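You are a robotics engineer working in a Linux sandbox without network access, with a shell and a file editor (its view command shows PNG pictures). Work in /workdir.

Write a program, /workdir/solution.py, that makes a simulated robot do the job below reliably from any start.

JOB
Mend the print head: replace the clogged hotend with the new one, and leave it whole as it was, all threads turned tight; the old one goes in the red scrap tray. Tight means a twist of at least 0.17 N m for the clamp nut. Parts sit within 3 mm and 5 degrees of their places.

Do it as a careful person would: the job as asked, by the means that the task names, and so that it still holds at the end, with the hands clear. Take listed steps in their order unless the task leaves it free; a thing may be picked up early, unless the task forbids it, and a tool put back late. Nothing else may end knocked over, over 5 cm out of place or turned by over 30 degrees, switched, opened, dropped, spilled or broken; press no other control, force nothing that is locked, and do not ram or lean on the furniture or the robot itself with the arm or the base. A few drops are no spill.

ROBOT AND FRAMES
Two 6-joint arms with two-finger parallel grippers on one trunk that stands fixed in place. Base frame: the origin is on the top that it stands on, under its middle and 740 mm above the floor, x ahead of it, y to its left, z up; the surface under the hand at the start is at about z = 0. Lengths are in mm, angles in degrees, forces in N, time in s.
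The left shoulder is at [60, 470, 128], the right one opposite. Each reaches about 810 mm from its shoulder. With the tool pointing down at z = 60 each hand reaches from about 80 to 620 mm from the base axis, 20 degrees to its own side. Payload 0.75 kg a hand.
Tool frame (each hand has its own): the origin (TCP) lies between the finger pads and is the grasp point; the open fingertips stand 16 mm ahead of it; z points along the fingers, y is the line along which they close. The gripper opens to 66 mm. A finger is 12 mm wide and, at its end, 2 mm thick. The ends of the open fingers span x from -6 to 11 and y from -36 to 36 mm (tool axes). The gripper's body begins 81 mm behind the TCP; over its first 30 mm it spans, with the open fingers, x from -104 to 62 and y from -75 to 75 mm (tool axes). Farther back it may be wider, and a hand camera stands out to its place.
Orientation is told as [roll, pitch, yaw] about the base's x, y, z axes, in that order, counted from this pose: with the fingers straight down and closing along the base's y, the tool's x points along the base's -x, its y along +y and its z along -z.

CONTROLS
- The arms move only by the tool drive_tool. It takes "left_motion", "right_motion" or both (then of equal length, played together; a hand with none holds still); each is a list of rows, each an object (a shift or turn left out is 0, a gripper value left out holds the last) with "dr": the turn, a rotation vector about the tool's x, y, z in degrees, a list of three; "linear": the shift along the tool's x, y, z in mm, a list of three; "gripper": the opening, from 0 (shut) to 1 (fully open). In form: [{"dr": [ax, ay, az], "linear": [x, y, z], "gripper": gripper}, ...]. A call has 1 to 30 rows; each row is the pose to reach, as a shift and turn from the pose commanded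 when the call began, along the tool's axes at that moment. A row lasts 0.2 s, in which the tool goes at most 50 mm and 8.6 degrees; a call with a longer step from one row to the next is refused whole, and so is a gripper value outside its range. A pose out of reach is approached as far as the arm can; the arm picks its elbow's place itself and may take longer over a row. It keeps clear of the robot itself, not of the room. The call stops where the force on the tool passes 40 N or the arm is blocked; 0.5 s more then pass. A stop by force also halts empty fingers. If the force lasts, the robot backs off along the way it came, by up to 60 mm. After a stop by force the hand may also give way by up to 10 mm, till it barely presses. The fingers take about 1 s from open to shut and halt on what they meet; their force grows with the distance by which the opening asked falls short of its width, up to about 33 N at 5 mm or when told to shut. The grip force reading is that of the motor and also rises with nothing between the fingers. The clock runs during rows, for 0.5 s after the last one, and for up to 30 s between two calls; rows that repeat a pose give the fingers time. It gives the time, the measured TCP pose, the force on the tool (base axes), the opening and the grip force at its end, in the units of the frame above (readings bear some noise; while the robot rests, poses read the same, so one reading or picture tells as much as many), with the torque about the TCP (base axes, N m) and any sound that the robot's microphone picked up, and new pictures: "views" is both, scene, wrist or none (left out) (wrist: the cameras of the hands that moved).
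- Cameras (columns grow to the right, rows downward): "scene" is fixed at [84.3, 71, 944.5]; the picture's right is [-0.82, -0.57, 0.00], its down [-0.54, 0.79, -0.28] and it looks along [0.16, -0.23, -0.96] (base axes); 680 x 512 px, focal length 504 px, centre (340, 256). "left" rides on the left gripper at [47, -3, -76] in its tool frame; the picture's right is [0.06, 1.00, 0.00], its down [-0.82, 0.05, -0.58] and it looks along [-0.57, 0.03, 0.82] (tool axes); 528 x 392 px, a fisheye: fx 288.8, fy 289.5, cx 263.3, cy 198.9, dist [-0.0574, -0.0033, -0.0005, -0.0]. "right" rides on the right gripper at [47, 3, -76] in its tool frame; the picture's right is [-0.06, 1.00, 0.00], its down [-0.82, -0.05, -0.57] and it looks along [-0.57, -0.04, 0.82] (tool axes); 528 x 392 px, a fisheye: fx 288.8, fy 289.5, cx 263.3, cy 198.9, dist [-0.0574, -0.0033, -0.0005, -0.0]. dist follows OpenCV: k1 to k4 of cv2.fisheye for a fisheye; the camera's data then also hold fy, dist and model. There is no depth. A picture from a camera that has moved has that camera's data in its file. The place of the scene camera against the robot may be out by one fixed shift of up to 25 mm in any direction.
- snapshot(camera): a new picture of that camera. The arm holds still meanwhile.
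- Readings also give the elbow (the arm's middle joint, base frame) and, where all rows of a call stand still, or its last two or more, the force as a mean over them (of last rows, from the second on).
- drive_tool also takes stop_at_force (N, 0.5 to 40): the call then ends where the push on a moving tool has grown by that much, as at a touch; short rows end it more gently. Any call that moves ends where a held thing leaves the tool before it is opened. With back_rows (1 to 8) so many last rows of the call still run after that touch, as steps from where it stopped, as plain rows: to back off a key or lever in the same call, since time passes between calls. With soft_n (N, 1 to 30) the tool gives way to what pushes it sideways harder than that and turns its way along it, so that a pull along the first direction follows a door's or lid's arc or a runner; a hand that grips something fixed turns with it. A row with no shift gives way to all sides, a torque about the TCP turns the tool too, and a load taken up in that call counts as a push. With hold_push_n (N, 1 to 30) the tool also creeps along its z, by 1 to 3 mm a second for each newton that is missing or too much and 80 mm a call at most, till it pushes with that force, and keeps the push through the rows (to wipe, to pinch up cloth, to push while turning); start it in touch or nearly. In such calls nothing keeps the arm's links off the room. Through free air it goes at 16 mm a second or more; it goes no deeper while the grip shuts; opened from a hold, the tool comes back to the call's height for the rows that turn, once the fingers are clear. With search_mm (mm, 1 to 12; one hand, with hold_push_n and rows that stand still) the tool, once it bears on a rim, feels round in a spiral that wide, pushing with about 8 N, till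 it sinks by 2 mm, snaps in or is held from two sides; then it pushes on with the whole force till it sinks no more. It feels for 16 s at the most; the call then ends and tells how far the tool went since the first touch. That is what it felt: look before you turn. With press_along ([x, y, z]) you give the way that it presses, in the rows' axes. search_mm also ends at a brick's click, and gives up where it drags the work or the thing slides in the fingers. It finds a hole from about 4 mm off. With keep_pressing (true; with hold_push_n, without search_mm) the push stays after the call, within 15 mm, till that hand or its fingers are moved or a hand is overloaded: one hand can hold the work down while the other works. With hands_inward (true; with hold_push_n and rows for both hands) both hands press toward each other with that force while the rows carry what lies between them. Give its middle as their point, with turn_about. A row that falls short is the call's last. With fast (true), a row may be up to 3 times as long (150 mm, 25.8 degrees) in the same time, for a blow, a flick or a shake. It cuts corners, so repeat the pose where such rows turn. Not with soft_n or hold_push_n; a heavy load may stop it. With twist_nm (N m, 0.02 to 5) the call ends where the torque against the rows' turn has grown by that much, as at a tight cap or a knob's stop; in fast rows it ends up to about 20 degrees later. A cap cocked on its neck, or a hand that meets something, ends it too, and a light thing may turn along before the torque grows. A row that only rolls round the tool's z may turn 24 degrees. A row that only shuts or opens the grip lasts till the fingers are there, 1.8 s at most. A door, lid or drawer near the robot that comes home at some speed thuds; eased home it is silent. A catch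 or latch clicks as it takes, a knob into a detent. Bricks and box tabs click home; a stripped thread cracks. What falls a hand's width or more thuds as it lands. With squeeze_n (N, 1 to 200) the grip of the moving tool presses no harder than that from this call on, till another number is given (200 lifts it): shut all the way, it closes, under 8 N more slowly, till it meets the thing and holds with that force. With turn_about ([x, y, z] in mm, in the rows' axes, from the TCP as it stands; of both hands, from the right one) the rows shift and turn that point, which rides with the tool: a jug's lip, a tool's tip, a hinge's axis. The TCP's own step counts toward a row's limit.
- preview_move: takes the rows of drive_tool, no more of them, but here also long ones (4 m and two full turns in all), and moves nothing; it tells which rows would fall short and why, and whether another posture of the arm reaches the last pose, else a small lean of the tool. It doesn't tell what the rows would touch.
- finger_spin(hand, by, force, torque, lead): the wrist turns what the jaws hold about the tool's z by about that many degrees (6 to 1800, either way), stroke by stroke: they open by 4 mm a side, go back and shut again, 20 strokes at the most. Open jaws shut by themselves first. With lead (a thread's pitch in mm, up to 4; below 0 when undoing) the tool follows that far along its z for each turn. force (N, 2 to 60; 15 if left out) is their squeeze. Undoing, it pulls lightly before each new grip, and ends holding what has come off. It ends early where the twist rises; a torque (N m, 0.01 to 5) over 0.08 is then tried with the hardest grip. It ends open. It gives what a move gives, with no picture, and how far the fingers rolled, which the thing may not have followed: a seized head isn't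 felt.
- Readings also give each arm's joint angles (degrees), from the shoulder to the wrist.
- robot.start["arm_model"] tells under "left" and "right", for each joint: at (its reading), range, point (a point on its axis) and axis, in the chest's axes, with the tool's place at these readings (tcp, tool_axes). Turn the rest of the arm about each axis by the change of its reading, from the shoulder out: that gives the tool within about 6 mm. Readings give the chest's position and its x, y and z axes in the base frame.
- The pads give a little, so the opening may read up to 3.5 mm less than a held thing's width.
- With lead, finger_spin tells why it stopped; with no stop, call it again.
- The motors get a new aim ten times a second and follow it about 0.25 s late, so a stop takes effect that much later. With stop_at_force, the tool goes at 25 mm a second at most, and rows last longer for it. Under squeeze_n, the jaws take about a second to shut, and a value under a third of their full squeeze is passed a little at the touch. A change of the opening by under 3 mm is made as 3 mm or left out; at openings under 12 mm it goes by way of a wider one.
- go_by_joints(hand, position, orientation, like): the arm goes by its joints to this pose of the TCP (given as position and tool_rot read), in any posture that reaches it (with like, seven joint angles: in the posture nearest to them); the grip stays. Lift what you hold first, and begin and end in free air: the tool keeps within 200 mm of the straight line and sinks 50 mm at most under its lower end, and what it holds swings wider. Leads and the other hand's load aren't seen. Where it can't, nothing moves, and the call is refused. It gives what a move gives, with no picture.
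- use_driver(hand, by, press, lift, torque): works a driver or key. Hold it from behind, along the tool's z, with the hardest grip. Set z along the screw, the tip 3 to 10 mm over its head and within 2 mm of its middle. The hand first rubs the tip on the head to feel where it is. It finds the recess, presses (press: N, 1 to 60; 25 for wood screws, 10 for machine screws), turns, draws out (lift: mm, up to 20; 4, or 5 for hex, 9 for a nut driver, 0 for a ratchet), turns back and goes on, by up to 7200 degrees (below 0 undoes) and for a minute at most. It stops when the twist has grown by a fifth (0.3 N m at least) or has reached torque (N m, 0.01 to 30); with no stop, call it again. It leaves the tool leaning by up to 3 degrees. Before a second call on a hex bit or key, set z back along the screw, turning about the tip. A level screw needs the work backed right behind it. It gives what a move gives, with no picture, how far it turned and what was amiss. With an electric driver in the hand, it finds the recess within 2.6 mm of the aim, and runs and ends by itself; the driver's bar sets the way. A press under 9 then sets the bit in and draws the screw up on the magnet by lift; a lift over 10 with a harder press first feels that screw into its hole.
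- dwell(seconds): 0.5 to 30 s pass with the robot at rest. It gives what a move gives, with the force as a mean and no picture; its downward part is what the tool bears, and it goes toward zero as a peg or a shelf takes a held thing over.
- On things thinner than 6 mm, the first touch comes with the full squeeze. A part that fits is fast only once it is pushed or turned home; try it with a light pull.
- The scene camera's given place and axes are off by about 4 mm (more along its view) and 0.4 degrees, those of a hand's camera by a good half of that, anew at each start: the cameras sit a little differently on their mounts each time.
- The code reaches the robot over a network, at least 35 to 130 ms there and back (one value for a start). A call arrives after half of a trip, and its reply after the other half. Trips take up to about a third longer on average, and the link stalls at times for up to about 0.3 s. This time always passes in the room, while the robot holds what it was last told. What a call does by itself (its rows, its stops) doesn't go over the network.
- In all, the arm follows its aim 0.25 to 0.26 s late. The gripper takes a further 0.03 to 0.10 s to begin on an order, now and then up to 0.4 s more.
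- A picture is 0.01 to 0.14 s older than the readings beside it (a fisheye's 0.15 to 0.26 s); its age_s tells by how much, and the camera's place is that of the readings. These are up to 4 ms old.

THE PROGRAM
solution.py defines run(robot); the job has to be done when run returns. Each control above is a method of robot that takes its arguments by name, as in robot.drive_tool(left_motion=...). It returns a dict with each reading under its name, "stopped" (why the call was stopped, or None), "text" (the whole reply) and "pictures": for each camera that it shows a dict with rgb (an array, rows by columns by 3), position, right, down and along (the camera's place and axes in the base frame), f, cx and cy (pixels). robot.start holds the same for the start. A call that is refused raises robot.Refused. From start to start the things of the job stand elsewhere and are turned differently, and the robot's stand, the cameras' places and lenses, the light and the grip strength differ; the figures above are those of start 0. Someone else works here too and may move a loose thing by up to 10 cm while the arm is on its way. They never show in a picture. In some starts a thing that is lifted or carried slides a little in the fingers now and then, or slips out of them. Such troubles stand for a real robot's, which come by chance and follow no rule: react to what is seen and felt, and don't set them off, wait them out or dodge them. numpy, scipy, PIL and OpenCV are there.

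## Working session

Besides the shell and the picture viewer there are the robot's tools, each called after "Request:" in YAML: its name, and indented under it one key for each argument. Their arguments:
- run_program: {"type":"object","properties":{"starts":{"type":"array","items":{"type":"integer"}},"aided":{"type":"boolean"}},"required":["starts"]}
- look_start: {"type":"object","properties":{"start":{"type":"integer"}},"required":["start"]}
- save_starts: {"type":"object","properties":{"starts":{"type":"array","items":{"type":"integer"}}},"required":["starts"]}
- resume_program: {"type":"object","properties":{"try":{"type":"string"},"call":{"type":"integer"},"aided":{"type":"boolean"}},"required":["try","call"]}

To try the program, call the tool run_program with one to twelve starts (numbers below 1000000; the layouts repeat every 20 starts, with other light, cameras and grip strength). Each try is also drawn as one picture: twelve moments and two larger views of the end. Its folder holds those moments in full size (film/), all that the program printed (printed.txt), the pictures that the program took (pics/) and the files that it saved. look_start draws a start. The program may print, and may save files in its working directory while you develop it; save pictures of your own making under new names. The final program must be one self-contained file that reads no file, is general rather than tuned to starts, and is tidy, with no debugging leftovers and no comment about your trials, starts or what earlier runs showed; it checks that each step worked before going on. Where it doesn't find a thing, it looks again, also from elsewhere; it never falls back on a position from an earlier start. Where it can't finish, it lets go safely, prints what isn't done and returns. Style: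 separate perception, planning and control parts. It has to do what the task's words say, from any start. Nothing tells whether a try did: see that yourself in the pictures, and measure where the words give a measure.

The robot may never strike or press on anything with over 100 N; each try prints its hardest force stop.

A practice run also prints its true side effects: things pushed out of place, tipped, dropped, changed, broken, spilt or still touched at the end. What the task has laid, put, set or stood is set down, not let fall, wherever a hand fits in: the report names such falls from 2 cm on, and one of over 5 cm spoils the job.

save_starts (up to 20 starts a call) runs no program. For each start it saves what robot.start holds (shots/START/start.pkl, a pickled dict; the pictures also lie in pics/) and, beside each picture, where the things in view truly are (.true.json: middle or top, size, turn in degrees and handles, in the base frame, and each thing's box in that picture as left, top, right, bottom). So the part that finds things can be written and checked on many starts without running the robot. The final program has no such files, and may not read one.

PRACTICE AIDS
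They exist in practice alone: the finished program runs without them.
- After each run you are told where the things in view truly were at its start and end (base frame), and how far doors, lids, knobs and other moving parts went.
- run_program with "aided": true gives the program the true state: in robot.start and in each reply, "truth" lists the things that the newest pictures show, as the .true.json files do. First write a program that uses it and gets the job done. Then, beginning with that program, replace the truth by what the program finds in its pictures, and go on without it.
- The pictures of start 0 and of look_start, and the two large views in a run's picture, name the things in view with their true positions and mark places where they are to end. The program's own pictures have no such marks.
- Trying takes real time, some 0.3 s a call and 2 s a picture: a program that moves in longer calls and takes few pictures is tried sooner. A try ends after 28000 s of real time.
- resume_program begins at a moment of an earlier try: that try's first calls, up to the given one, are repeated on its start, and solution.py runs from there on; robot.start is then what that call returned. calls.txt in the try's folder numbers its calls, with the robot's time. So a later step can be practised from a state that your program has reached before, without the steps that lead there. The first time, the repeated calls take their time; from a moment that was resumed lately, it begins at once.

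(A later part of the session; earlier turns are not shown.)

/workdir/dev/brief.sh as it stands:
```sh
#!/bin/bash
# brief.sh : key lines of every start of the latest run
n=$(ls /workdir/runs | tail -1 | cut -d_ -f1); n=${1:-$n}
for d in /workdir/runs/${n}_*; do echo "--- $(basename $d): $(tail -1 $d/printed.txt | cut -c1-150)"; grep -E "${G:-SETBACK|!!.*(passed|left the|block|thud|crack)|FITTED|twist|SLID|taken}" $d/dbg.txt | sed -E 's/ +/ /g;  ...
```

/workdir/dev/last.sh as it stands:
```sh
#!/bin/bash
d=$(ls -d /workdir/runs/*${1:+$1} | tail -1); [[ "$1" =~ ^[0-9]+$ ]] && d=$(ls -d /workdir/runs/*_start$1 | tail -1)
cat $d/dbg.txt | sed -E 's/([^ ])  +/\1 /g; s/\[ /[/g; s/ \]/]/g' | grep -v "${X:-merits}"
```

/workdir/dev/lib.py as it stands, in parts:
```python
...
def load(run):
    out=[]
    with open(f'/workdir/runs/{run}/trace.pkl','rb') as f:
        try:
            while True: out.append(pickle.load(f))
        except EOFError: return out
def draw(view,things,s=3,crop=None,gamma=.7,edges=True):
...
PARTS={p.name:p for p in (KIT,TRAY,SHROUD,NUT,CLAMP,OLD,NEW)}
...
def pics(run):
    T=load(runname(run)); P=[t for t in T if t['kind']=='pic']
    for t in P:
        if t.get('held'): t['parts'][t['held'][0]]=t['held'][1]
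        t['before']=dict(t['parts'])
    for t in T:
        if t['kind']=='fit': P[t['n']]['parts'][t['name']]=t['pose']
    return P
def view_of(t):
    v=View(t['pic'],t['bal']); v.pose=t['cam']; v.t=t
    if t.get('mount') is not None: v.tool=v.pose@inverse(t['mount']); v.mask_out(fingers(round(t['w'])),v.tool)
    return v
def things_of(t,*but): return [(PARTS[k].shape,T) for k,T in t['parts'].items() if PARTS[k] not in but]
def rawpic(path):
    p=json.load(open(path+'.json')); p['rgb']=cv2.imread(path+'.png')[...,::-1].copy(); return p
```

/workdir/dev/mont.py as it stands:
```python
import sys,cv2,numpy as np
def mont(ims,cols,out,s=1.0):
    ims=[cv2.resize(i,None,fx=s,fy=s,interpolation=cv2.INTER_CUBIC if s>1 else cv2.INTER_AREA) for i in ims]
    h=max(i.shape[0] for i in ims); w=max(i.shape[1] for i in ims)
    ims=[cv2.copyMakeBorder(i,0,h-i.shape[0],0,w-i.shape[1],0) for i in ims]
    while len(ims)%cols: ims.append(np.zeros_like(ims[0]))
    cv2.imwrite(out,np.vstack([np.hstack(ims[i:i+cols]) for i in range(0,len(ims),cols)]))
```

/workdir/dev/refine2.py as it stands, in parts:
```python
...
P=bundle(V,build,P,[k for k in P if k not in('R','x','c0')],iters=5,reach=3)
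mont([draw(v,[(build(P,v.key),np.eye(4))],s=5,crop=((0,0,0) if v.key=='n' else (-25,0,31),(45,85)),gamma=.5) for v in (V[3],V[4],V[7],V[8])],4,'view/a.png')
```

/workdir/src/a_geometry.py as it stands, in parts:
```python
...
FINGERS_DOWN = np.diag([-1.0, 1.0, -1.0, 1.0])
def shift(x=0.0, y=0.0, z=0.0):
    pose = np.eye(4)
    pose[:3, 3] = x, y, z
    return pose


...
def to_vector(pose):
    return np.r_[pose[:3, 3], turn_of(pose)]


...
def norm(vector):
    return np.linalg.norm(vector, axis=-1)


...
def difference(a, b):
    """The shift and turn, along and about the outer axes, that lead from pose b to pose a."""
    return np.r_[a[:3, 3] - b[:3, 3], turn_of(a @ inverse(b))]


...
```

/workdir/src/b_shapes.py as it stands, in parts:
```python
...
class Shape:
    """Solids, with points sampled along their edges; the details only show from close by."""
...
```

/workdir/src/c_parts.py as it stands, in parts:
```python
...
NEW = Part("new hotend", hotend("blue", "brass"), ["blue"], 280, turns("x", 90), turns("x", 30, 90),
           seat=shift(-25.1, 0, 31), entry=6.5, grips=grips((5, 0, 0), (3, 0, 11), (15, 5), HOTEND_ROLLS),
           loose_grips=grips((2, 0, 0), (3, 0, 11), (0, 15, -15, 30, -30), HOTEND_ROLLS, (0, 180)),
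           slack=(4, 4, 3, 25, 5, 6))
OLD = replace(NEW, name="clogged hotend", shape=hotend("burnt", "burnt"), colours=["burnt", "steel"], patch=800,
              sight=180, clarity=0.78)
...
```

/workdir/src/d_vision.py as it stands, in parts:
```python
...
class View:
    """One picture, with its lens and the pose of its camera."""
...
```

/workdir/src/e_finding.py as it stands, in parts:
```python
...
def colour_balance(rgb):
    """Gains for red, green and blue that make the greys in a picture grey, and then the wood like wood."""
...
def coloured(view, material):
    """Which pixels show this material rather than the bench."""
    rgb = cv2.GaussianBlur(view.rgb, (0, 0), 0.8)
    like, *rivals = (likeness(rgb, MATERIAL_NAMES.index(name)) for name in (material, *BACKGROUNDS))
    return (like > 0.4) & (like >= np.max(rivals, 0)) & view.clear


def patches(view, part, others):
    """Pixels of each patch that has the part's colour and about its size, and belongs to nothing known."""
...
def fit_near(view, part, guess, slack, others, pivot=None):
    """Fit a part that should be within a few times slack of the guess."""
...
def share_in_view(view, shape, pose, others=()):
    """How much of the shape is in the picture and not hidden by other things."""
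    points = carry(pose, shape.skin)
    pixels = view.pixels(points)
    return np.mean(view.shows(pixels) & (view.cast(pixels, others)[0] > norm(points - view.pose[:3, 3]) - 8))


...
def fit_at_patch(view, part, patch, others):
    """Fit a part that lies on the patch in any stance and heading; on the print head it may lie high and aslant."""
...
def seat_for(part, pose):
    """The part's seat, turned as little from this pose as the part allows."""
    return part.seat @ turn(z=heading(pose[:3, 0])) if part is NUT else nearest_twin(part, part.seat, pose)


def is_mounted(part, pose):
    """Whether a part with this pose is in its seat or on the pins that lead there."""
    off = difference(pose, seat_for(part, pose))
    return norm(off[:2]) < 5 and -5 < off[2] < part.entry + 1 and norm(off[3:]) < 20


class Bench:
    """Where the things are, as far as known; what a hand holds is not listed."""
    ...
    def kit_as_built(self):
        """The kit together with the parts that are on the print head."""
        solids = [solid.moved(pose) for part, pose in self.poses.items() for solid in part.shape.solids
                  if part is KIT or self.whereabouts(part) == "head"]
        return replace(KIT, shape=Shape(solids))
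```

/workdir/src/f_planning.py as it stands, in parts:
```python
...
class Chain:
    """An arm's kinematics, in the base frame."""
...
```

Request:
run_program:
  starts: [6,8,29,32,34,37]

```text
start 6: the program ran to its end; ended at 716 s after 553 calls; force stops 0; side effects: none; picture: runs/029_start6/film.png
truly, at the start (base frame, mm): new hotend middle [130.0, 21.0, 20.0], turned -100.0 degrees; hotend clamp middle [190.0, -55.0, 38.0], turned -90.0 degrees; clamp nut middle [190.0, -73.0, 52.0], turned -90.0 degrees; fan shroud middle [159.0, -55.0, 37.0], turned -90.0 degrees; clogged hotend middle [165.0, -55.0, 31.0], turned -90.0 degrees; red scrap tray top [180.0, -245.0, 13.0], turned -90.0 degrees; print head carriage middle [197.0, -55.0, 30.0], turned -90.0 degrees; repair kit board middle [220.0, -55.0, 8.0], turned -90.0 degrees; print head leaflet middle [480.0, -173.0, 133.0], turned -81.0 degrees; red scrap tray middle [180.0, -245.0, 20.0], turned -90.0 degrees
truly, at the end (base frame, mm): new hotend middle [165.0, -55.0, 31.0], turned -91.0 degrees; hotend clamp middle [190.0, -55.0, 38.0], turned -90.0 degrees; clamp nut middle [191.0, -73.0, 52.0], turned 46.0 degrees; fan shroud middle [160.0, -55.0, 37.0], turned -90.0 degrees; clogged hotend middle [183.0, -248.0, 24.0], turned -90.0 degrees; red scrap tray top [181.0, -244.0, 13.0], turned -90.0 degrees; yellow towel middle [275.0, 439.0, 25.0], its own corners [[305.0, 539.0, 8.0], [205.0, 458.0, 1.0], [249.0, 318.0, 3.0], [324.0, 486.0, 15.0]], 20% lying open; red scrap tray middle [181.0, -244.0, 20.0], turned -90.0 degrees; print head leaflet middle [480.0, -173.0, 133.0], turned -81.0 degrees
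The print head is mended.

start 8: the program ran to its end; ended at 1174 s after 756 calls; force stops 0; side effects: none; picture: runs/029_start8/film.png
truly, at the start (base frame, mm): new hotend middle [255.0, 169.0, 21.0], turned 157.0 degrees; hotend clamp middle [290.0, -55.0, 38.0], turned -90.0 degrees; clamp nut middle [290.0, -73.0, 52.0], turned -90.0 degrees; fan shroud middle [259.0, -55.0, 37.0], turned -90.0 degrees; clogged hotend middle [265.0, -55.0, 31.0], turned -90.0 degrees; red scrap tray top [280.0, -245.0, 13.0], turned -90.0 degrees; red scrap tray middle [280.0, -245.0, 20.0], turned -90.0 degrees; print head carriage middle [298.0, -55.0, 30.0], turned -90.0 degrees; repair kit board middle [320.0, -55.0, 8.0], turned -90.0 degrees; print head leaflet middle [580.0, -238.0, 133.0], turned -101.0 degrees; yellow towel middle [375.0, 439.0, 25.0], its own corners [[405.0, 539.0, 8.0], [305.0, 458.0, 1.0], [349.0, 318.0, 3.0], [424.0, 486.0, 15.0]], 20% lying open
truly, at the end (base frame, mm): new hotend middle [264.0, -57.0, 31.0], turned -91.0 degrees; hotend clamp middle [288.0, -57.0, 38.0], turned 90.0 degrees; clamp nut middle [288.0, -75.0, 52.0], turned 37.0 degrees; fan shroud middle [257.0, -57.0, 37.0], turned -90.0 degrees; clogged hotend middle [279.0, -244.0, 24.0], turned -90.0 degrees; red scrap tray top [279.0, -246.0, 13.0], turned -90.0 degrees; yellow towel middle [375.0, 439.0, 25.0], its own corners [[405.0, 539.0, 8.0], [305.0, 458.0, 1.0], [349.0, 318.0, 3.0], [424.0, 486.0, 15.0]], 20% lying open; red scrap tray middle [279.0, -246.0, 20.0], turned -90.0 degrees; print head leaflet middle [580.0, -238.0, 133.0], turned -101.0 degrees
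Setback: the hotend clamp has moved.
Setback: no hand can get at the hotend clamp.
Setback: no hand can get at the hotend clamp.
Setback: no hand can get at the hotend clamp.
Setback: no hand can get at the hotend clamp.
Setback: no hand can get at the hotend clamp.
Setback: no hand can get at the hotend clamp.
Setback: the repair kit is not in the scene camera's picture.
Setback: the repair kit is not in the scene camera's picture.
The print head is mended.

start 29: the program ran to its end; ended at 440 s after 312 calls; force stops 0; side effects: printhead board is still touched; picture: runs/029_start29/film.png
truly, at the start (base frame, mm): new hotend middle [189.0, 210.0, 20.0], turned -33.0 degrees; hotend clamp middle [240.0, -5.0, 38.0], turned -90.0 degrees; clamp nut middle [240.0, -23.0, 52.0], turned -90.0 degrees; fan shroud middle [209.0, -5.0, 37.0], turned -90.0 degrees; clogged hotend middle [215.0, -5.0, 31.0], turned -90.0 degrees; red scrap tray top [230.0, -195.0, 13.0], turned -90.0 degrees; print head leaflet middle [493.0, -216.0, 133.0], turned -90.0 degrees; red scrap tray middle [230.0, -195.0, 20.0], turned -90.0 degrees; print head carriage middle [247.0, -5.0, 30.0], turned -90.0 degrees; repair kit board middle [270.0, -5.0, 8.0], turned -90.0 degrees; yellow towel middle [325.0, 489.0, 25.0], its own corners [[355.0, 589.0, 8.0], [255.0, 508.0, 1.0], [299.0, 368.0, 3.0], [374.0, 536.0, 15.0]], 20% lying open
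truly, at the end (base frame, mm): new hotend middle [189.0, 211.0, 20.0], turned -34.0 degrees; hotend clamp middle [320.0, -203.0, 16.0], turned -90.0 degrees; clamp nut middle [239.0, -84.0, 16.0], turned -165.0 degrees; fan shroud middle [320.0, -112.0, 31.0], turned -89.0 degrees; clogged hotend middle [232.0, -198.0, 24.0], turned -89.0 degrees; red scrap tray top [230.0, -195.0, 13.0], turned -90.0 degrees; yellow towel middle [325.0, 489.0, 25.0], its own corners [[355.0, 589.0, 8.0], [255.0, 508.0, 1.0], [299.0, 368.0, 3.0], [374.0, 536.0, 15.0]], 20% lying open; print head carriage middle [247.0, -5.0, 30.0], turned -90.0 degrees; repair kit board middle [270.0, -5.0, 8.0], turned -90.0 degrees; red scrap tray middle [230.0, -195.0, 20.0], turned -90.0 degrees
Setback: the right hand met something.
Setback: a pose is out of the right arm's reach.
Setback: a pose is out of the right arm's reach.
Setback: a pose is out of the right arm's reach.
Setback: a pose is out of the right arm's reach.
Setback: a pose is out of the right arm's reach.
Setback: a pose is out of the right arm's reach.
Setback: a pose is out of the right arm's reach.
Setback: a pose is out of the right arm's reach.
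Setback: a pose is out of the right arm's reach.
Setback: a pose is out of the right arm's reach.
Setback: a pose is out of the right arm's reach.
Setback: a pose is out of the right arm's reach.
Setback: a pose is out of the right arm's reach.
Setback: a pose is out of the right arm's reach.
Not done: fit the new hotend, fit the hotend clamp, fit the clamp nut, fit the fan shroud.

start 32: the program ran to its end; ended at 433 s after 303 calls; force stops 0; side effects: none; picture: runs/029_start32/film.png
truly, at the start (base frame, mm): new hotend middle [198.0, 102.0, 11.0], turned -1.0 degrees; hotend clamp middle [290.0, -55.0, 38.0], turned -90.0 degrees; clamp nut middle [290.0, -73.0, 52.0], turned -90.0 degrees; fan shroud middle [259.0, -55.0, 37.0], turned -90.0 degrees; clogged hotend middle [265.0, -55.0, 31.0], turned -90.0 degrees; red scrap tray top [280.0, -245.0, 13.0], turned -90.0 degrees; print head carriage middle [297.0, -55.0, 30.0], turned -90.0 degrees; repair kit board middle [320.0, -55.0, 8.0], turned -90.0 degrees; red scrap tray middle [280.0, -245.0, 20.0], turned -90.0 degrees; print head leaflet middle [550.0, -257.0, 133.0], turned -90.0 degrees; yellow towel middle [375.0, 439.0, 25.0], its own corners [[405.0, 539.0, 8.0], [305.0, 458.0, 1.0], [349.0, 318.0, 3.0], [424.0, 486.0, 15.0]], 20% lying open
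truly, at the end (base frame, mm): new hotend middle [198.0, 102.0, 11.0], turned -1.0 degrees; hotend clamp middle [361.0, -255.0, 16.0], turned -89.0 degrees; fan shroud middle [372.0, -162.0, 31.0], turned -90.0 degrees; clogged hotend middle [283.0, -248.0, 24.0], turned -90.0 degrees; red scrap tray top [280.0, -245.0, 13.0], turned -90.0 degrees; print head carriage middle [297.0, -56.0, 30.0], turned -90.0 degrees; repair kit board middle [320.0, -55.0, 8.0], turned -90.0 degrees; yellow towel middle [375.0, 439.0, 25.0], its own corners [[405.0, 539.0, 8.0], [305.0, 458.0, 1.0], [349.0, 318.0, 3.0], [424.0, 486.0, 15.0]], 20% lying open; red scrap tray middle [280.0, -245.0, 20.0], turned -90.0 degrees
Setback: no hand can get at the new hotend.
Setback: no hand can get at the new hotend.
Setback: the repair kit is not in the scene camera's picture.
Setback: the repair kit is not in the scene camera's picture.
Setback: the repair kit is not in the scene camera's picture.
Setback: the repair kit is not in the scene camera's picture.
Setback: the repair kit is not in the scene camera's picture.
Setback: the repair kit is not in the scene camera's picture.
Setback: the repair kit is not in the scene camera's picture.
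Setback: the repair kit is not in the scene camera's picture.
Setback: the repair kit is not in the scene camera's picture.
Setback: the repair kit is not in the scene camera's picture.
Setback: the repair kit is not in the scene camera's picture.
Setback: the repair kit is not in the scene camera's picture.
Setback: the repair kit is not in the scene camera's picture.
Not done: fit the new hotend, fit the hotend clamp, fit the clamp nut, fit the fan shroud.

start 34: the program ran to its end; ended at 727 s after 555 calls; force stops 0; side effects: none; picture: runs/029_start34/film.png
truly, at the start (base frame, mm): new hotend middle [217.0, 94.0, 24.0], turned -85.0 degrees; hotend clamp middle [240.0, -105.0, 38.0], turned -90.0 degrees; clamp nut middle [240.0, -123.0, 52.0], turned -90.0 degrees; fan shroud middle [209.0, -105.0, 37.0], turned -90.0 degrees; clogged hotend middle [215.0, -105.0, 31.0], turned -90.0 degrees; red scrap tray top [230.0, -295.0, 13.0], turned -90.0 degrees; print head carriage middle [247.0, -105.0, 30.0], turned -90.0 degrees; repair kit board middle [270.0, -105.0, 8.0], turned -90.0 degrees; red scrap tray middle [230.0, -295.0, 20.0], turned -90.0 degrees; print head leaflet middle [546.0, -222.0, 133.0], turned -86.0 degrees; yellow towel middle [325.0, 389.0, 25.0], its own corners [[355.0, 489.0, 8.0], [255.0, 408.0, 1.0], [299.0, 268.0, 3.0], [374.0, 436.0, 15.0]], 20% lying open
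truly, at the end (base frame, mm): new hotend middle [215.0, -106.0, 31.0], turned -89.0 degrees; hotend clamp middle [240.0, -106.0, 38.0], turned -89.0 degrees; clamp nut middle [240.0, -124.0, 52.0], turned 21.0 degrees; fan shroud middle [209.0, -106.0, 37.0], turned -90.0 degrees; clogged hotend middle [232.0, -291.0, 24.0], turned -91.0 degrees; red scrap tray top [230.0, -295.0, 13.0], turned -90.0 degrees; yellow towel middle [325.0, 389.0, 25.0], its own corners [[355.0, 489.0, 8.0], [255.0, 408.0, 1.0], [299.0, 268.0, 3.0], [374.0, 436.0, 15.0]], 20% lying open; red scrap tray middle [230.0, -295.0, 20.0], turned -90.0 degrees; print head leaflet middle [546.0, -222.0, 133.0], turned -86.0 degrees; print head carriage middle [247.0, -106.0, 30.0], turned -90.0 degrees; repair kit board middle [270.0, -106.0, 8.0], turned -90.0 degrees
The print head is mended.

start 37: the program ran to its end; ended at 797 s after 617 calls; force stops 0; side effects: none; picture: runs/029_start37/film.png
truly, at the start (base frame, mm): new hotend middle [263.0, 171.0, 20.0], turned 92.0 degrees; hotend clamp middle [290.0, -55.0, 38.0], turned -90.0 degrees; clamp nut middle [290.0, -73.0, 52.0], turned -90.0 degrees; fan shroud middle [259.0, -55.0, 37.0], turned -90.0 degrees; clogged hotend middle [265.0, -55.0, 31.0], turned -90.0 degrees; red scrap tray top [280.0, -245.0, 13.0], turned -90.0 degrees; red scrap tray middle [280.0, -245.0, 20.0], turned -90.0 degrees; print head carriage middle [298.0, -55.0, 30.0], turned -90.0 degrees; repair kit board middle [320.0, -55.0, 8.0], turned -90.0 degrees; print head leaflet middle [610.0, -182.0, 133.0], turned -95.0 degrees; yellow towel middle [375.0, 439.0, 25.0], its own corners [[405.0, 539.0, 8.0], [305.0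, 458.0, 1.0], [349.0, 318.0, 3.0], [424.0, 486.0, 15.0]], 20% lying open
truly, at the end (base frame, mm): new hotend middle [266.0, -51.0, 31.0], turned -90.0 degrees; hotend clamp middle [291.0, -52.0, 38.0], turned -89.0 degrees; clamp nut middle [291.0, -70.0, 52.0], turned 48.0 degrees; fan shroud middle [260.0, -52.0, 37.0], turned -90.0 degrees; clogged hotend middle [283.0, -238.0, 24.0], turned -90.0 degrees; red scrap tray top [282.0, -242.0, 13.0], turned -90.0 degrees; yellow towel middle [375.0, 439.0, 25.0], its own corners [[405.0, 539.0, 8.0], [305.0, 458.0, 1.0], [349.0, 318.0, 3.0], [424.0, 486.0, 15.0]], 20% lying open; red scrap tray middle [282.0, -242.0, 20.0], turned -90.0 degrees
The print head is mended.
```

```bash
cd /workdir; dev/brief.sh
```

```text
--- 029_start29: Not done: fit the new hotend, fit the hotend clamp, fit the clamp nut, fit the fan shroud.
SETBACK the right hand met something
SETBACK a pose is out of the right arm's reach
SETBACK a pose is out of the right arm's reach
SETBACK a pose is out of the right arm's reach
SETBACK a pose is out of the right arm's reach
SETBACK a pose is out of the right arm's reach
SETBACK a pose is out of the right arm's reach
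SETBACK a pose is out of the right arm's reach
SETBACK a pose is out of the right arm's reach
SETBACK a pose is out of the right arm's reach
SETBACK a pose is out of the right arm's reach
SETBACK a pose is out of the right arm's reach
SETBACK a pose is out of the right arm's reach
SETBACK a pose is out of the right arm's reach
SETBACK a pose is out of the right arm's reach
--- 029_start32: Not done: fit the new hotend, fit the hotend clamp, fit the clamp nut, fit the fan shroud.
 SLID None 0.27 [0.05 0.04 0.08 -2.7 -0.26 -9.28]
SETBACK no hand can get at the new hotend
SETBACK no hand can get at the new hotend
SETBACK the repair kit is not in the scene camera's picture
SETBACK the repair kit is not in the scene camera's picture
SETBACK the repair kit is not in the scene camera's picture
SETBACK the repair kit is not in the scene camera's picture
SETBACK the repair kit is not in the scene camera's picture
SETBACK the repair kit is not in the scene camera's picture
SETBACK the repair kit is not in the scene camera's picture
SETBACK the repair kit is not in the scene camera's picture
SETBACK the repair kit is not in the scene camera's picture
SETBACK the repair kit is not in the scene camera's picture
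SETBACK the repair kit is not in the scene camera's picture
SETBACK the repair kit is not in the scene camera's picture
SETBACK the repair kit is not in the scene camera's picture
--- 029_start34: The print head is mended.
FITTED new hotend [0.06 -0.37 -0.2 -0.84 -0.74 0.13]
FITTED hotend clamp [1.48 0.28 -1.04 -0. -1.97 0.49]
 twist 53.55 49.96 [0. 0.09 0.13 0.17 0.15 0.15 0.17 0.18 0.23 0.26 0.24 0.25 0.25 0.27 0.3] [2.5 2. 2.5]
FITTED fan shroud [0.64 -0.1 -0.31 -0.02 -0.85 -0.1]
--- 029_start37: The print head is mended.
FITTED new hotend [-0.44 -0.78 0.16 7.67 -0.63 0.83]
FITTED hotend clamp [-0.08 0.5 -0.85 -0.73 0.48 0.1]
 twist 51.86 48.63 [0. 0.07 0.18 0.17 0.18 0.19 0.23 0.23 0.26 0.27 0.29] [1.9 3.6 4.5]
FITTED fan shroud [0.12 0.23 -0.21 -0.04 -0.76 -0.08]
--- 029_start6: The print head is mended.
FITTED new hotend [0.48 -0.19 -0.59 6.66 -0.64 0.74]
FITTED hotend clamp [0.29 0.14 -0.6 -0.59 0.06 0.44]
 twist 33.96 30.36 [0. 0.06 0.17 0.22 0.26 0.31] [1.2 1.7 3.1]
FITTED fan shroud [0.55 -0.5 -0.4 0.12 -0.87 0.03]
--- 029_start8: The print head is mended.
FITTED new hotend [0.45 -0.13 -0.71 -0.57 -0.83 -0.61]
SETBACK the hotend clamp has moved
SETBACK no hand can get at the hotend clamp
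SETBACK no hand can get at the hotend clamp
SETBACK no hand can get at the hotend clamp
SETBACK no hand can get at the hotend clamp
SETBACK no hand can get at the hotend clamp
SETBACK no hand can get at the hotend clamp
FITTED hotend clamp [-0.1 -0.62 -0.22 -0.1 0.02 0.66]
 twist 60.45 57.26 [0. 0.02 0.19 0.15 0.22 0.26 0.24 0.14 0.2 0.05 0.17 0.2 0.14 0.19 0.23 0.31] [1.2 2.8 7.7]
FITTED fan shroud [0.04 -0.26 -0.26 0.07 -0.52 -0.16]
SETBACK the repair kit is not in the scene camera's picture
SETBACK the repair kit is not in the scene camera's picture
```

```bash
cd /workdir && dev/last.sh 29 | grep -B7 -A2 "hand met something" | cut -c1-150; dev/last.sh 8 | grep -B8 -A22 "clamp has moved" | cut -c1-150;  dev/last.sh 8 | grep "spot hotend clamp\|reach hotend clamp" | cut -c1-150; dev/last.sh 32 | grep "new hotend\|SLID" | cut -c1-150; cat > /tmp/t.py <<'EOF'
exec(open('/workdir/dev/lib.py').read())
T=[t for t in load('029_start29') if t['kind']=='drive']
for t in T[-6:]: print(t['side'],t['reply']['time'],t['cmd'],t['q'],to_vector(t['pose']@FINGERS_DOWN),t['reply'][t['side']+'_contact_force']); 
print(T[-2]['reply']['text'][:900])
print(Chain(load('029_start29')[0]['start'],'right').limits.T)
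EOF
python3 /tmp/t.py
```

```text
  look right 44 t 412.30 0.60 438.64 [0.32 0.5 1.1 -0.08 -0.08 0.01]
reach new hotend right [-52.63 209.37 28.13 25.5 31.45 -122.89] to [3.9 79.44 28.31 -46.29 -6.03 172.77]
  look right 45 t 421.60 no kit
  spot new hotend 0.42 261.37 [-51.16 217.05 21.48 7.17 2.7 55.98]
  look right 46 t 433.50 no kit
  spot new hotend 0.36 168.68 [-50.37 215.1 17.07 6.26 4.47 55.57]
   settle 3 [0.33 -1.07 -2.15 -0.07 -0.03 0.13]
SETBACK the right hand met something
SETBACK a pose is out of the right arm's reach
SETBACK a pose is out of the right arm's reach
FITTED new hotend [0.45 -0.13 -0.71 -0.57 -0.83 -0.61]
state 5 t 485.60
== TASK fit hotend clamp
reach hotend clamp right [69.57 -200.1 29.44 -0.46 -16.04 -0.19] to [-0.21 0. 51.37 0. -15. 0.]
  look right 52 t 491.10 no kit
  spot hotend clamp 0.34 90.94 [68.3 -200. 8.71 -0.79 -1.7 -0.68]
  look right 53 t 497.20 no kit
  spot hotend clamp 0.44 64.62 [113.81 -162.73 8.29 0.35 -0.49 2.18]
SETBACK the hotend clamp has moved
  scene 54
  spot scrap tray 0.48 27.92 [-10.73 -189.34 8.72 0.03 -0.41 -179.9]
  spot fan shroud 0.54 91.13 [83.23 -108.13 9.54 -1.92 -0.41 -0.83]
  spot hotend clamp 0.32 33.42 [115.5 -163.55 9.11 -0.31 -1.11 1.14]
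  spot clamp nut 0.35 30.75 [0.57 -79.1 11.29 -0.87 0.04 -0.51]
state 6 t 502.60
== TASK fit hotend clamp
  look right 55 t 514.80 0.55 350.43 [11.82 -3.77 0.17 0.13 0.03 0.15]
  look right 56 t 520.10 0.62 448.60 [-0.42 0.27 0.09 0.03 0.11 0.01]
reach hotend clamp right [115.31 -163.44 29.48 -21.64 -0.72 -177.6] to [-0.21 0. 51.37 0. -15. 0.]
  look right 57 t 529.60 no kit
  spot hotend clamp 0.41 114.86 [114.51 -162.07 10.19 -0.28 0.51 1.57]
SETBACK no hand can get at the hotend clamp
  scene 58
  spot scrap tray 0.50 31.78 [-10.72 -189.34 8.93 0.01 -0.56 -179.91]
  spot fan shroud 0.54 90.83 [83.42 -108.24 9.38 -2.13 -0.63 -0.83]
  spot clamp nut 0.35 31.18 [0.42 -79.06 11.4 -0.78 0.53 -0.55]
  look right 59 t 550.90 0.55 355.17 [10.81 -3.96 -0.39 -0.01 -0.1 0.44]
  look right 60 t 555.80 0.61 439.38 [-0.09 0.2 0.31 0.01 0.1 -0.11]
  look right 61 t 559.00 no kit
  spot hotend clamp 0.38 88.00 [114.25 -162.57 9.61 2.08 -0.85 -178.62]
state 7 t 559.00
reach hotend clamp right [-0.21 0. 51.37 0. -15. 0.] to [69.79 -200. 29.37 0. -15. 0.]
  spot hotend clamp 0.43 78.00 [-0.29 -0.05 31.02 -0. -0.24 0.36]
  spot hotend clamp 0.46 89.78 [0.16 -0.21 30.63 0.36 -0.24 0.55]
  spot hotend clamp 0.38 101.35 [70.14 -200.25 9.08 -0.43 -1.04 -0.25]
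reach hotend clamp right [69.57 -200.1 29.44 -0.46 -16.04 -0.19] to [-0.21 0. 51.37 0. -15. 0.]
  spot hotend clamp 0.34 90.94 [68.3 -200. 8.71 -0.79 -1.7 -0.68]
  spot hotend clamp 0.44 64.62 [113.81 -162.73 8.29 0.35 -0.49 2.18]
  spot hotend clamp 0.32 33.42 [115.5 -163.55 9.11 -0.31 -1.11 1.14]
reach hotend clamp right [115.31 -163.44 29.48 -21.64 -0.72 -177.6] to [-0.21 0. 51.37 0. -15. 0.]
  spot hotend clamp 0.41 114.86 [114.51 -162.07 10.19 -0.28 0.51 1.57]
  spot hotend clamp 0.38 88.00 [114.25 -162.57 9.61 2.08 -0.85 -178.62]
reach hotend clamp right [113.98 -162.37 29.98 -21.26 -1.12 -177.44] to [-0.21 0. 51.37 0. -15. 0.]
  spot hotend clamp 0.40 111.89 [114.33 -161.62 10.28 -1.34 -0.96 -178.1]
  spot hotend clamp 0.43 97.16 [114.49 -162.37 9.93 1.35 -1. -178.61]
reach hotend clamp right [114.39 -162.15 30.3 -21.98 -1.27 -177.35] to [-0.21 0. 51.37 0. -15. 0.]
  spot hotend clamp 0.42 111.82 [114.85 -161.38 10.27 -0.52 -0.11 -178.44]
  spot hotend clamp 0.46 85.06 [114.14 -161.54 10.24 -0.47 -0.5 1.5]
reach hotend clamp right [114.17 -161.38 30.61 -22.54 -1.03 -177.14] to [-0.21 0. 51.37 0. -15. 0.]
  spot hotend clamp 0.41 111.82 [114.69 -160.74 10.66 -0.35 1. 1.82]
  spot hotend clamp 0.41 79.67 [114.49 -161.74 9.79 -0.45 -0.54 1.71]
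reach hotend clamp right [114.51 -161.58 30.16 -22.45 -1.04 -176.95] to [-0.21 0. 51.37 0. -15. 0.]
  spot hotend clamp 0.41 111.66 [114.75 -160.96 10.43 -0.3 0.76 1.77]
  spot hotend clamp 0.44 86.85 [114.56 -162.09 9.43 2.09 -2.67 -178.94]
reach hotend clamp right [114.28 -161.48 29.79 -21.31 -2.86 -177.91] to [-0.21 0. 51.37 0. -15. 0.]
  spot hotend clamp 0.42 111.25 [114.75 -161.08 10.11 -1.45 -0.24 -178.36]
  spot hotend clamp 0.42 92.71 [114.33 -161.68 9.94 1.65 -0.73 -178.67]
reach hotend clamp right [114.16 -161.51 30.31 -21.7 -0.99 -177.43] to [-0.21 0. 51.37 0. -15. 0.]
  spot hotend clamp 0.40 109.77 [114.86 -160.83 10.34 -1.54 0.34 -178.64]
  spot hotend clamp 0.37 87.23 [115.01 -161.24 10.16 -1.79 0.23 -178.51]
  spot hotend clamp 0.35 83.27 [70.63 -199.81 10.25 -0. -1.25 0.19]
reach hotend clamp right [69.98 -199.81 30.61 0.02 -16.25 0.19] to [-0.21 0. 51.37 0. -15. 0.]
  spot hotend clamp 0.36 104.64 [71.03 -200.03 9.06 -0.22 -1.33 0.06]
  spot hotend clamp 0.37 108.87 [71.14 -200.05 9.08 -0.2 -1.56 0.07]
  spot hotend clamp 0.41 76.07 [-0.1 -0.62 30.78 -0.1 0.02 0.66]
  spot new hotend 0.49 42.80 [-91.59 156.82 10.04 47.06 -47.36 -81.11]
  SLID None 0.27 [0.05 0.04 0.08 -2.7 -0.26 -9.28]
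== TASK fit new hotend
reach new hotend left [-88.29 157.79 20.53 13.73 13.6 88.85] to [-1. 77.71 31.06 -0. -18.82 179.01]
  spot new hotend 0.50 251.09 [-90.58 156.98 11.67 55.62 -57.7 -76.61]
SETBACK no hand can get at the new hotend
  spot new hotend 0.42 303.89 [-91.36 159.27 13.15 -9.47 6.79 -91.25]
== TASK fit new hotend
reach new hotend right [-92.43 160.65 24.05 -5.94 -2.97 88.64] to [-1. 76.97 30.87 -0. -25.05 178.25]
  spot new hotend 0.55 339.80 [-90.78 159.58 13.72 -18.93 18.57 -90.22]
SETBACK no hand can get at the new hotend
right 435.1 [ 82.84  59.15  33.49 -11.65  59.76  29.3 ] [ 82.81  59.18  33.51 -12.11  60.2   29.26] [-56.22 203.2   44.62  16.71 -24.7   53.59] [-0.8, -6.6, -0.3]
right 436.0 [ 82.81  57.08  33.18 -11.69  59.91  29.32] [ 82.86  59.16  32.45 -12.19  60.77  29.3 ] [-56.13 204.92  51.2   17.09 -25.08  53.42] [0.2, -0.6, -1.1]
right 437.5 [ 82.31  64.65  25.33 -11.2   61.81  28.3 ] [ 82.57  66.19  21.35 -11.72  64.19  27.97] [-51.49 216.73  37.51  17.48 -25.45  53.55] [-1.8, -7.8, 5.1]
right 438.3 [ 82.2   63.15  27.46 -11.33  60.51  28.51] [ 82.49  64.29  25.34 -11.7   61.37  27.9 ] [-51.45 216.8   37.46  18.15 -25.81  53.96] [-0.6, 5.1, 6.3]
right 439.0 [ 82.14  65.35  26.82 -11.31  61.27  28.77] [ 82.52  64.66  24.59 -11.83  61.93  28.09] [-51.26 216.73  37.37  17.95 -25.79  53.75] [-2.3, -6.0, 13.5]
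right 440.0 [ 82.35  63.91  27.07 -11.44  60.83  28.64] [ 82.57  65.46  22.97 -11.96  62.84  27.87] [-51.07 217.38  37.48  17.74 -25.91  53.87] [-1.2, 2.4, 10.3]
time: 439.0
left_position: [250.0, 477.4, 222.2]
left_tool_rot: [1.3, 2.7, -0.1]
left_contact_force: [-1.7, 0.2, -2.1]
left_wrist_torque: [-0.01, -0.1, -0.01]
left_gripper_width: 66.0
left_finger_force: 0.2
left_joint angles: [-0.8, -30.4, 0.0, 119.5, -1.4, 93.6, -1.1]
left_elbow: [-41.1, 468.9, 417.0]
right_position: [186.1, 212.4, 35.2]
right_tool_rot: [2.8, -30.9, 56.5]
right_contact_force: [-2.3, -6.0, 13.5]
right_wrist_torque: [-0.28, -0.09, -0.14]
right_gripper_width: 32.6
right_finger_force: 0.4
right_joint angles: [82.5, 64.7, 0.0, 24.4, -11.8, 62.0, 28.1]
right_elbow: [99.2, -176.1, 201.9]
right joints allow a turn about the tool's z of: [140.0, -200.0]
chest position: [0.1, 0.1, 128.0]
chest axes: [[1.0, 0.0, 0.0001], [0.0, 1.0, 0.0001], [-0.0001, -0.0001, 1.0]]
[[-175. -104.    2. -175. -105. -175.]
 [ 175.   70.  178.  175.  126.  175.]]
```

View /workdir/runs/029_start29/film.png

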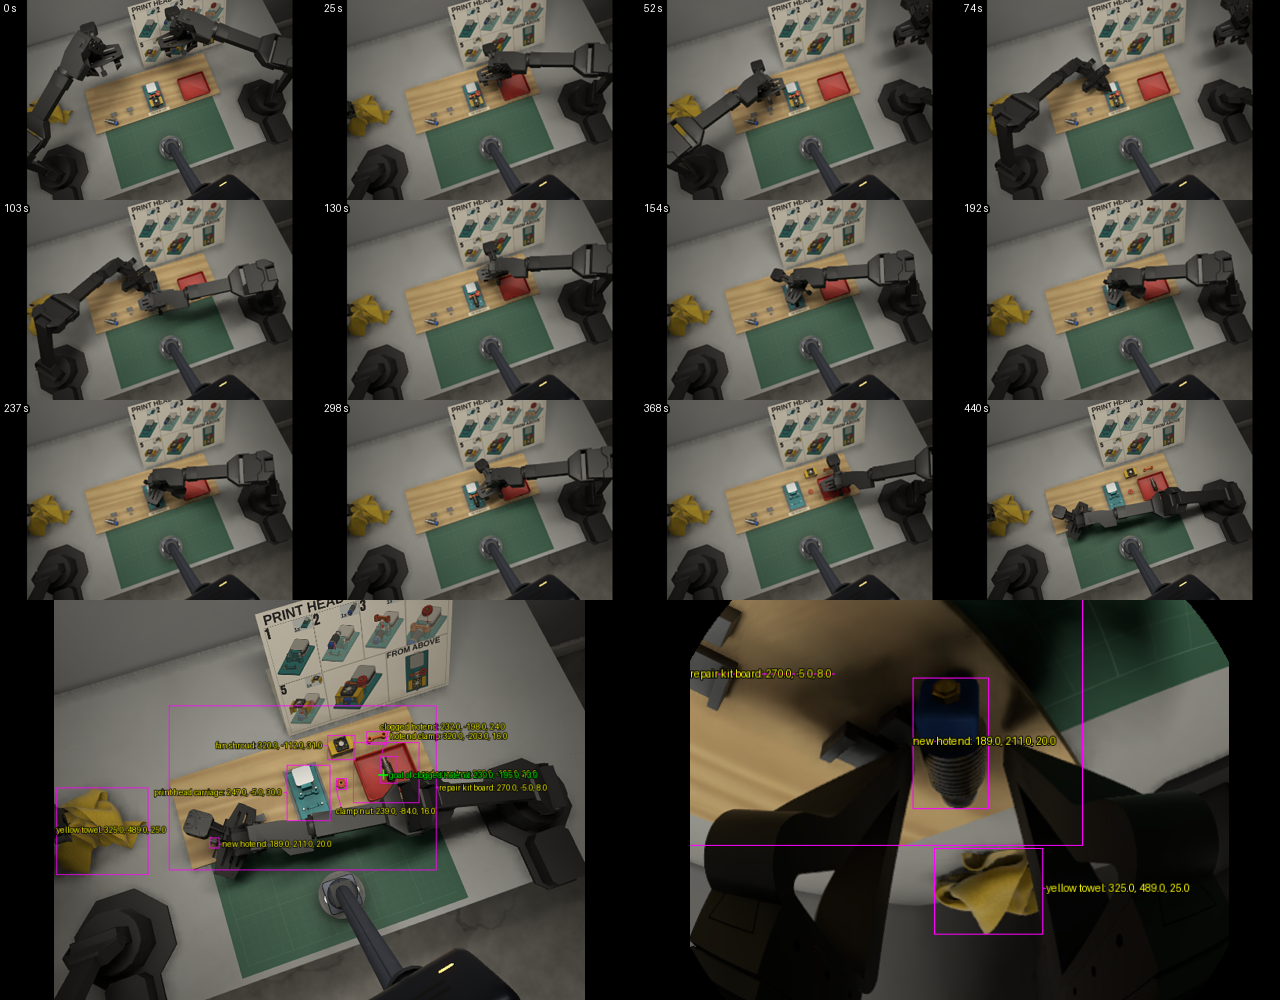

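```bash
cd /workdir && cat > /tmp/t.py <<'EOF'
exec(open('/workdir/dev/lib.py').read())
ims=[]
for run,k in (('029_start32',-1),('029_start8',-2)):
    f=sorted((f for f in os.listdir(f'runs/{run}/pics') if 'scene.json' in f),key=lambda f:int(f.split('_')[0]))[k]; p=rawpic(f'runs/{run}/pics/'+f[:-5]); bal=colour_balance(p['rgb']); v=View(p,bal)
    B=Bench(); B.poses={PARTS[n]:T for n,T in [t for t in pics(run) if t['side']!='scene'][-1]['parts'].items()}
    im=draw(v,[],s=1.4); m=cv2.resize(coloured(v,'teal').astype(np.uint8),im.shape[1::-1],interpolation=0)>0; im[m[::-1,::-1]]=(255,0,255); ims.append(im)
    print(f,bal,[(len(q),q.mean(0).round()) for q in patches(v,B.kit_as_built(),[])])
mont(ims,2,'view/a.png')
for run in ('029_start6','029_start37','029_start34','029_start8','027_start1','027_start13'):
    P=pics(run); s=run
    for part in (OLD,NEW):
        s+=' | '
        for i,t in enumerate(P):
            T=t['parts'].get(part.name)
            if t['side']!='right' or T is None or not is_mounted(part,T) or (t['held'] and t['held'][0]==part.name): continue
            v=view_of(t); oth=things_of(t,part)
            if share_in_view(v,Shape(part.shape.solids[:1]),T,oth)<0.85 or i%2: continue
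            f=fit_near(v,part,part.seat,(1,1,1,20,1,1),oth)
            if f: s+=' %d:%.0f'%(i,difference(f.pose,seat_for(part,f.pose))[3])
    print(s)
EOF
python3 /tmp/t.py
```

```text
342_scene.json [0.99 1.   1.04] [(125, array([173., 175.]))]
813_scene.json [0.96 1.   1.05] [(133, array([424.,  27.])), (148, array([572., 153.])), (129, array([342., 231.])), (103, array([499., 133.]))]
029_start6 |  12:6 14:5 16:6 18:7 20:6 24:8 26:-3 30:10 |  52:9 54:10 70:10
029_start37 |  8:-7 12:-2 14:-5 16:-8 18:-8 20:-11 24:-7 26:-10 30:-9 |  54:8 60:9 62:10 64:11 74:11 78:10 80:10
029_start34 |  12:-2 14:-11 16:-6 18:-7 20:-11 24:-8 26:-9 30:-11 |  48:7 50:7 66:10 68:10
029_start8 |  12:6 14:5 16:8 18:9 24:8 26:10 32:10 |  56:-2 60:-2 64:-1 70:-2 74:-1 80:-2 84:-1 102:-6 104:-6 120:-10 122:-9
027_start1 |  8:-5 12:-2 20:-7 24:-8 26:-10 30:-10 |  52:-2 54:-6 70:-10 72:-9
027_start13 |  16:-7 20:-5 22:-6 24:-7 26:-7 28:-11 32:-8 34:-9 38:-11 |  76:-9 78:-6 94:-11 96:-10
```

View /workdir/view/a.png

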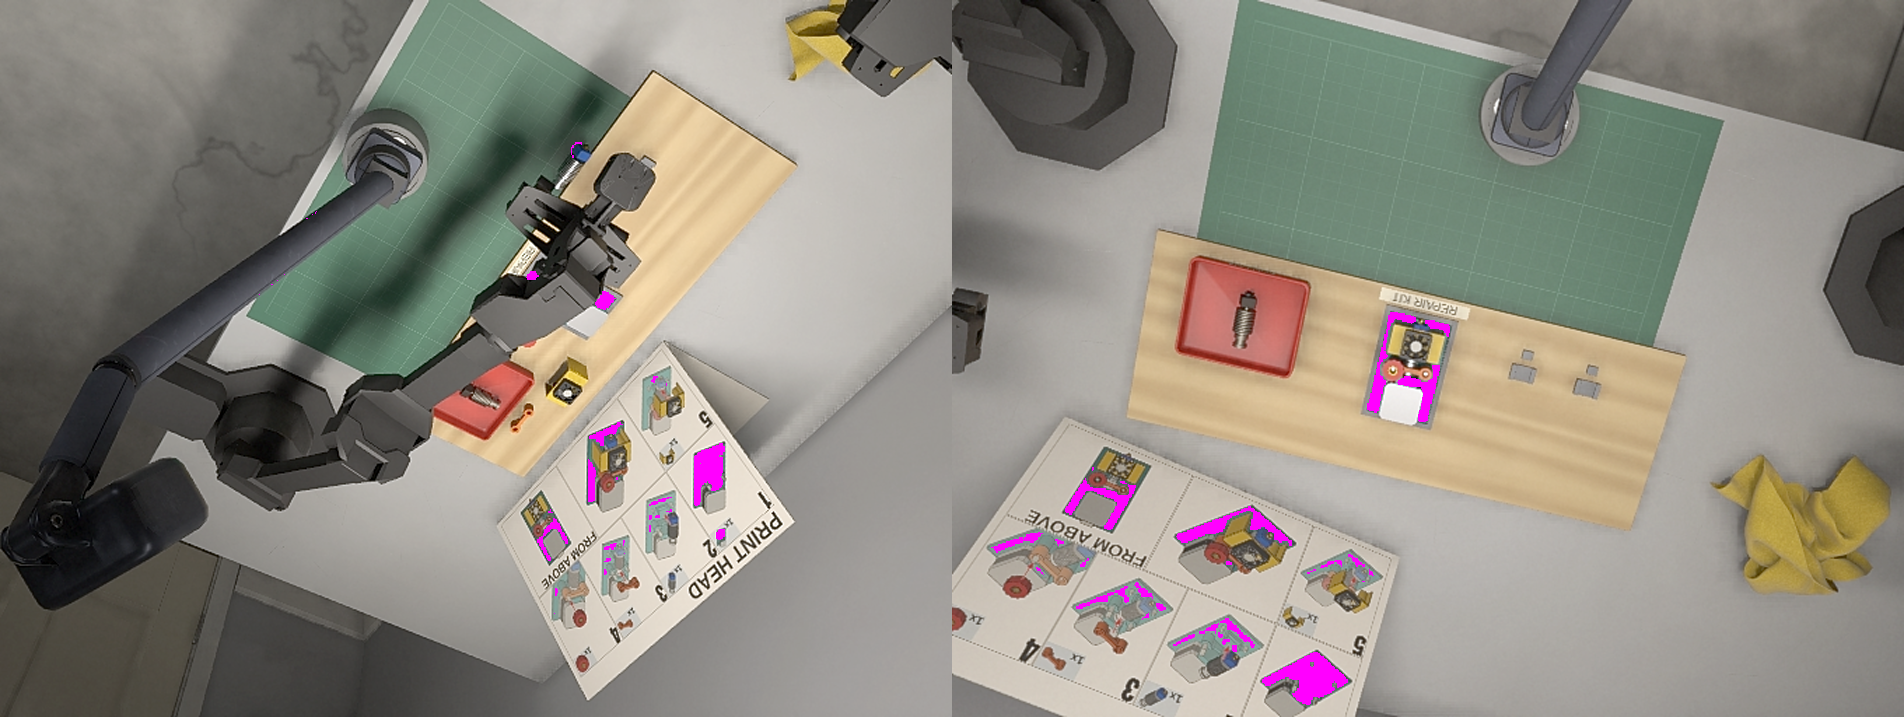

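```bash
cd /workdir && cat > /tmp/t.py <<'EOF'
exec(open('/workdir/dev/lib.py').read())
T=[t for t in load('029_start32') if t['kind']=='drive']
for t in T[-7:]: print(t['side'],t['reply']['time'],t['cmd'].round(),t['q'].round(),to_vector(t['pose']@FINGERS_DOWN).round(),t['reply'][t['side']+'_contact_force']); 
print(T[-1]['reply']['text'][-700:])
print(open('runs/029_start32/calls.txt').read()[-500:].replace('\n','; '))
def dbg(*a): print(*a)
run='029_start8';p=rawpic(f'runs/{run}/pics/813_scene'); v=View(p,colour_balance(p['rgb']))
B=Bench(); B.poses={PARTS[n]:T for n,T in [t for t in pics(run) if t['side']!='scene'][-1]['parts'].items()}; K=B.kit_as_built()
_c=climb
def climb(r,p,s):
    q=_c(r,p,s); print(to_vector(p).round(),'%.2f'%r(p),to_vector(q).round(),'%.2f'%r(q), 'true %.2f'%r(shift(299,-54,0))); return q
for n in (811,812,813):
    p=rawpic(f'runs/{run}/pics/{n}_scene'); v=View(p,colour_balance(p['rgb'])); ps=patches(v,K,[]); print([q.mean(0).round() for q in ps])
    for q in ps:
        if norm(q.mean(0)-(342,231))<30: fit_at_patch(v,K,q,[])
EOF
python3 /tmp/t.py
```

```text
right 392.9 [60. 16. 87. -3. 78. 62.] [60. 15. 87. -3. 78. 61.] [-23. -52. 133.  -1.  -0.  -0.] [-1.7, -2.9, -0.9]
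right 396.9 [60. 16. 87. -3. 78. 62.] [60. 15. 87. -3. 78. 61.] [ -8. -49. 135.  -0.  -0.  -0.] [-1.6, -2.3, 0.3]
right 398.0 [63. 18. 89. -3. 74. 64.] [63. 18. 89. -3. 74. 64.] [-27. -33. 110.  -0.  -0.   0.] [0.2, 0.0, 2.4]
right 401.4 [78. 55. 30. -3. 95. 79.] [78. 56. 30. -3. 95. 79.] [-101.  150.   73.   -0.   -0.    1.] [-0.7, -4.0, 0.0]
right 407.4 [78. 55. 30. -3. 95. 79.] [78. 56. 30. -3. 95. 79.] [-101.  150.   73.   -0.   -0.    1.] [-0.4, -2.5, -0.1]
right 411.4 [79. 54. 33. -9. 93. -8.] [79. 56. 31. -9. 94. -8.] [-92. 147.  66.  -6.  -3.  88.] [0.4, -2.3, -0.5]
right 418.0 [  1. -29. 118.  -2.  93.   2.] [ 79.  60.  16. -10. 105. -10.] [-91. 148.  99.  -6.  -3.  88.] [-1.0, -0.9, -0.1]
inger_force: 0.0
left_joint angles: [-0.8, -30.3, 0.0, 119.6, 2.3, 91.6, -1.0]
left_elbow: [-39.9, 469.0, 417.0]
right_position: [198.6, 91.0, 99.8]
right_tool_rot: [-9.0, 2.4, 86.4]
right_contact_force: [-1.0, -0.9, -0.1]
right_wrist_torque: [0.07, 0.0, 0.0]
right_gripper_width: 65.6
right_finger_force: 0.1
right_joint angles: [79.3, 60.2, 0.0, 16.0, -9.6, 104.9, -9.7]
right_elbow: [114.0, -184.9, 224.9]
right hand out of reach, approached as far as the arm can: row 3 (row 3: the arm is stretched; short by 7.0 mm and 0.0 degrees)
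right joints allow a turn about the tool's z of: [180.0, -160.0]
chest position: [-0.0, 0.1, 128.2]
chest axes: [[1.0, 0.0, 0.0], [0.0, 1.0, 0.0], [0.0, 0.0, 1.0]]
tool; 281 392.9 s snapshot; 282 396.9 s drive_tool; 283 398.0 s drive_tool; 284 398.1 s snapshot; 285 401.4 s drive_tool; 286 401.4 s snapshot; 287 407.4 s drive_tool; 288 411.4 s drive_tool; 289 411.4 s snapshot; 290 418.0 s drive_tool; 291 418.1 s snapshot; 292 419.3 s snapshot; 293 420.4 s snapshot; 294 421.6 s snapshot; 295 422.9 s snapshot; 296 424.1 s snapshot; 297 425.4 s snapshot; 298 426.6 s snapshot; 299 427.9 s snapshot; 300 429.2 s snapshot; 301 430.5 s snapshot; 302 431.7 s snapshot; 303 432.9 s snapshot; Traceback (most recent call last):
  File "/tmp/t.py", line 13, in <module>
    p=rawpic(f'runs/{run}/pics/{n}_scene'); v=View(p,colour_balance(p['rgb'])); ps=patches(v,K,[]); print([q.mean(0).round() for q in ps])
  File "<string>", line 79, in rawpic
FileNotFoundError: [Errno 2] No such file or directory: 'runs/029_start8/pics/811_scene.json'
```

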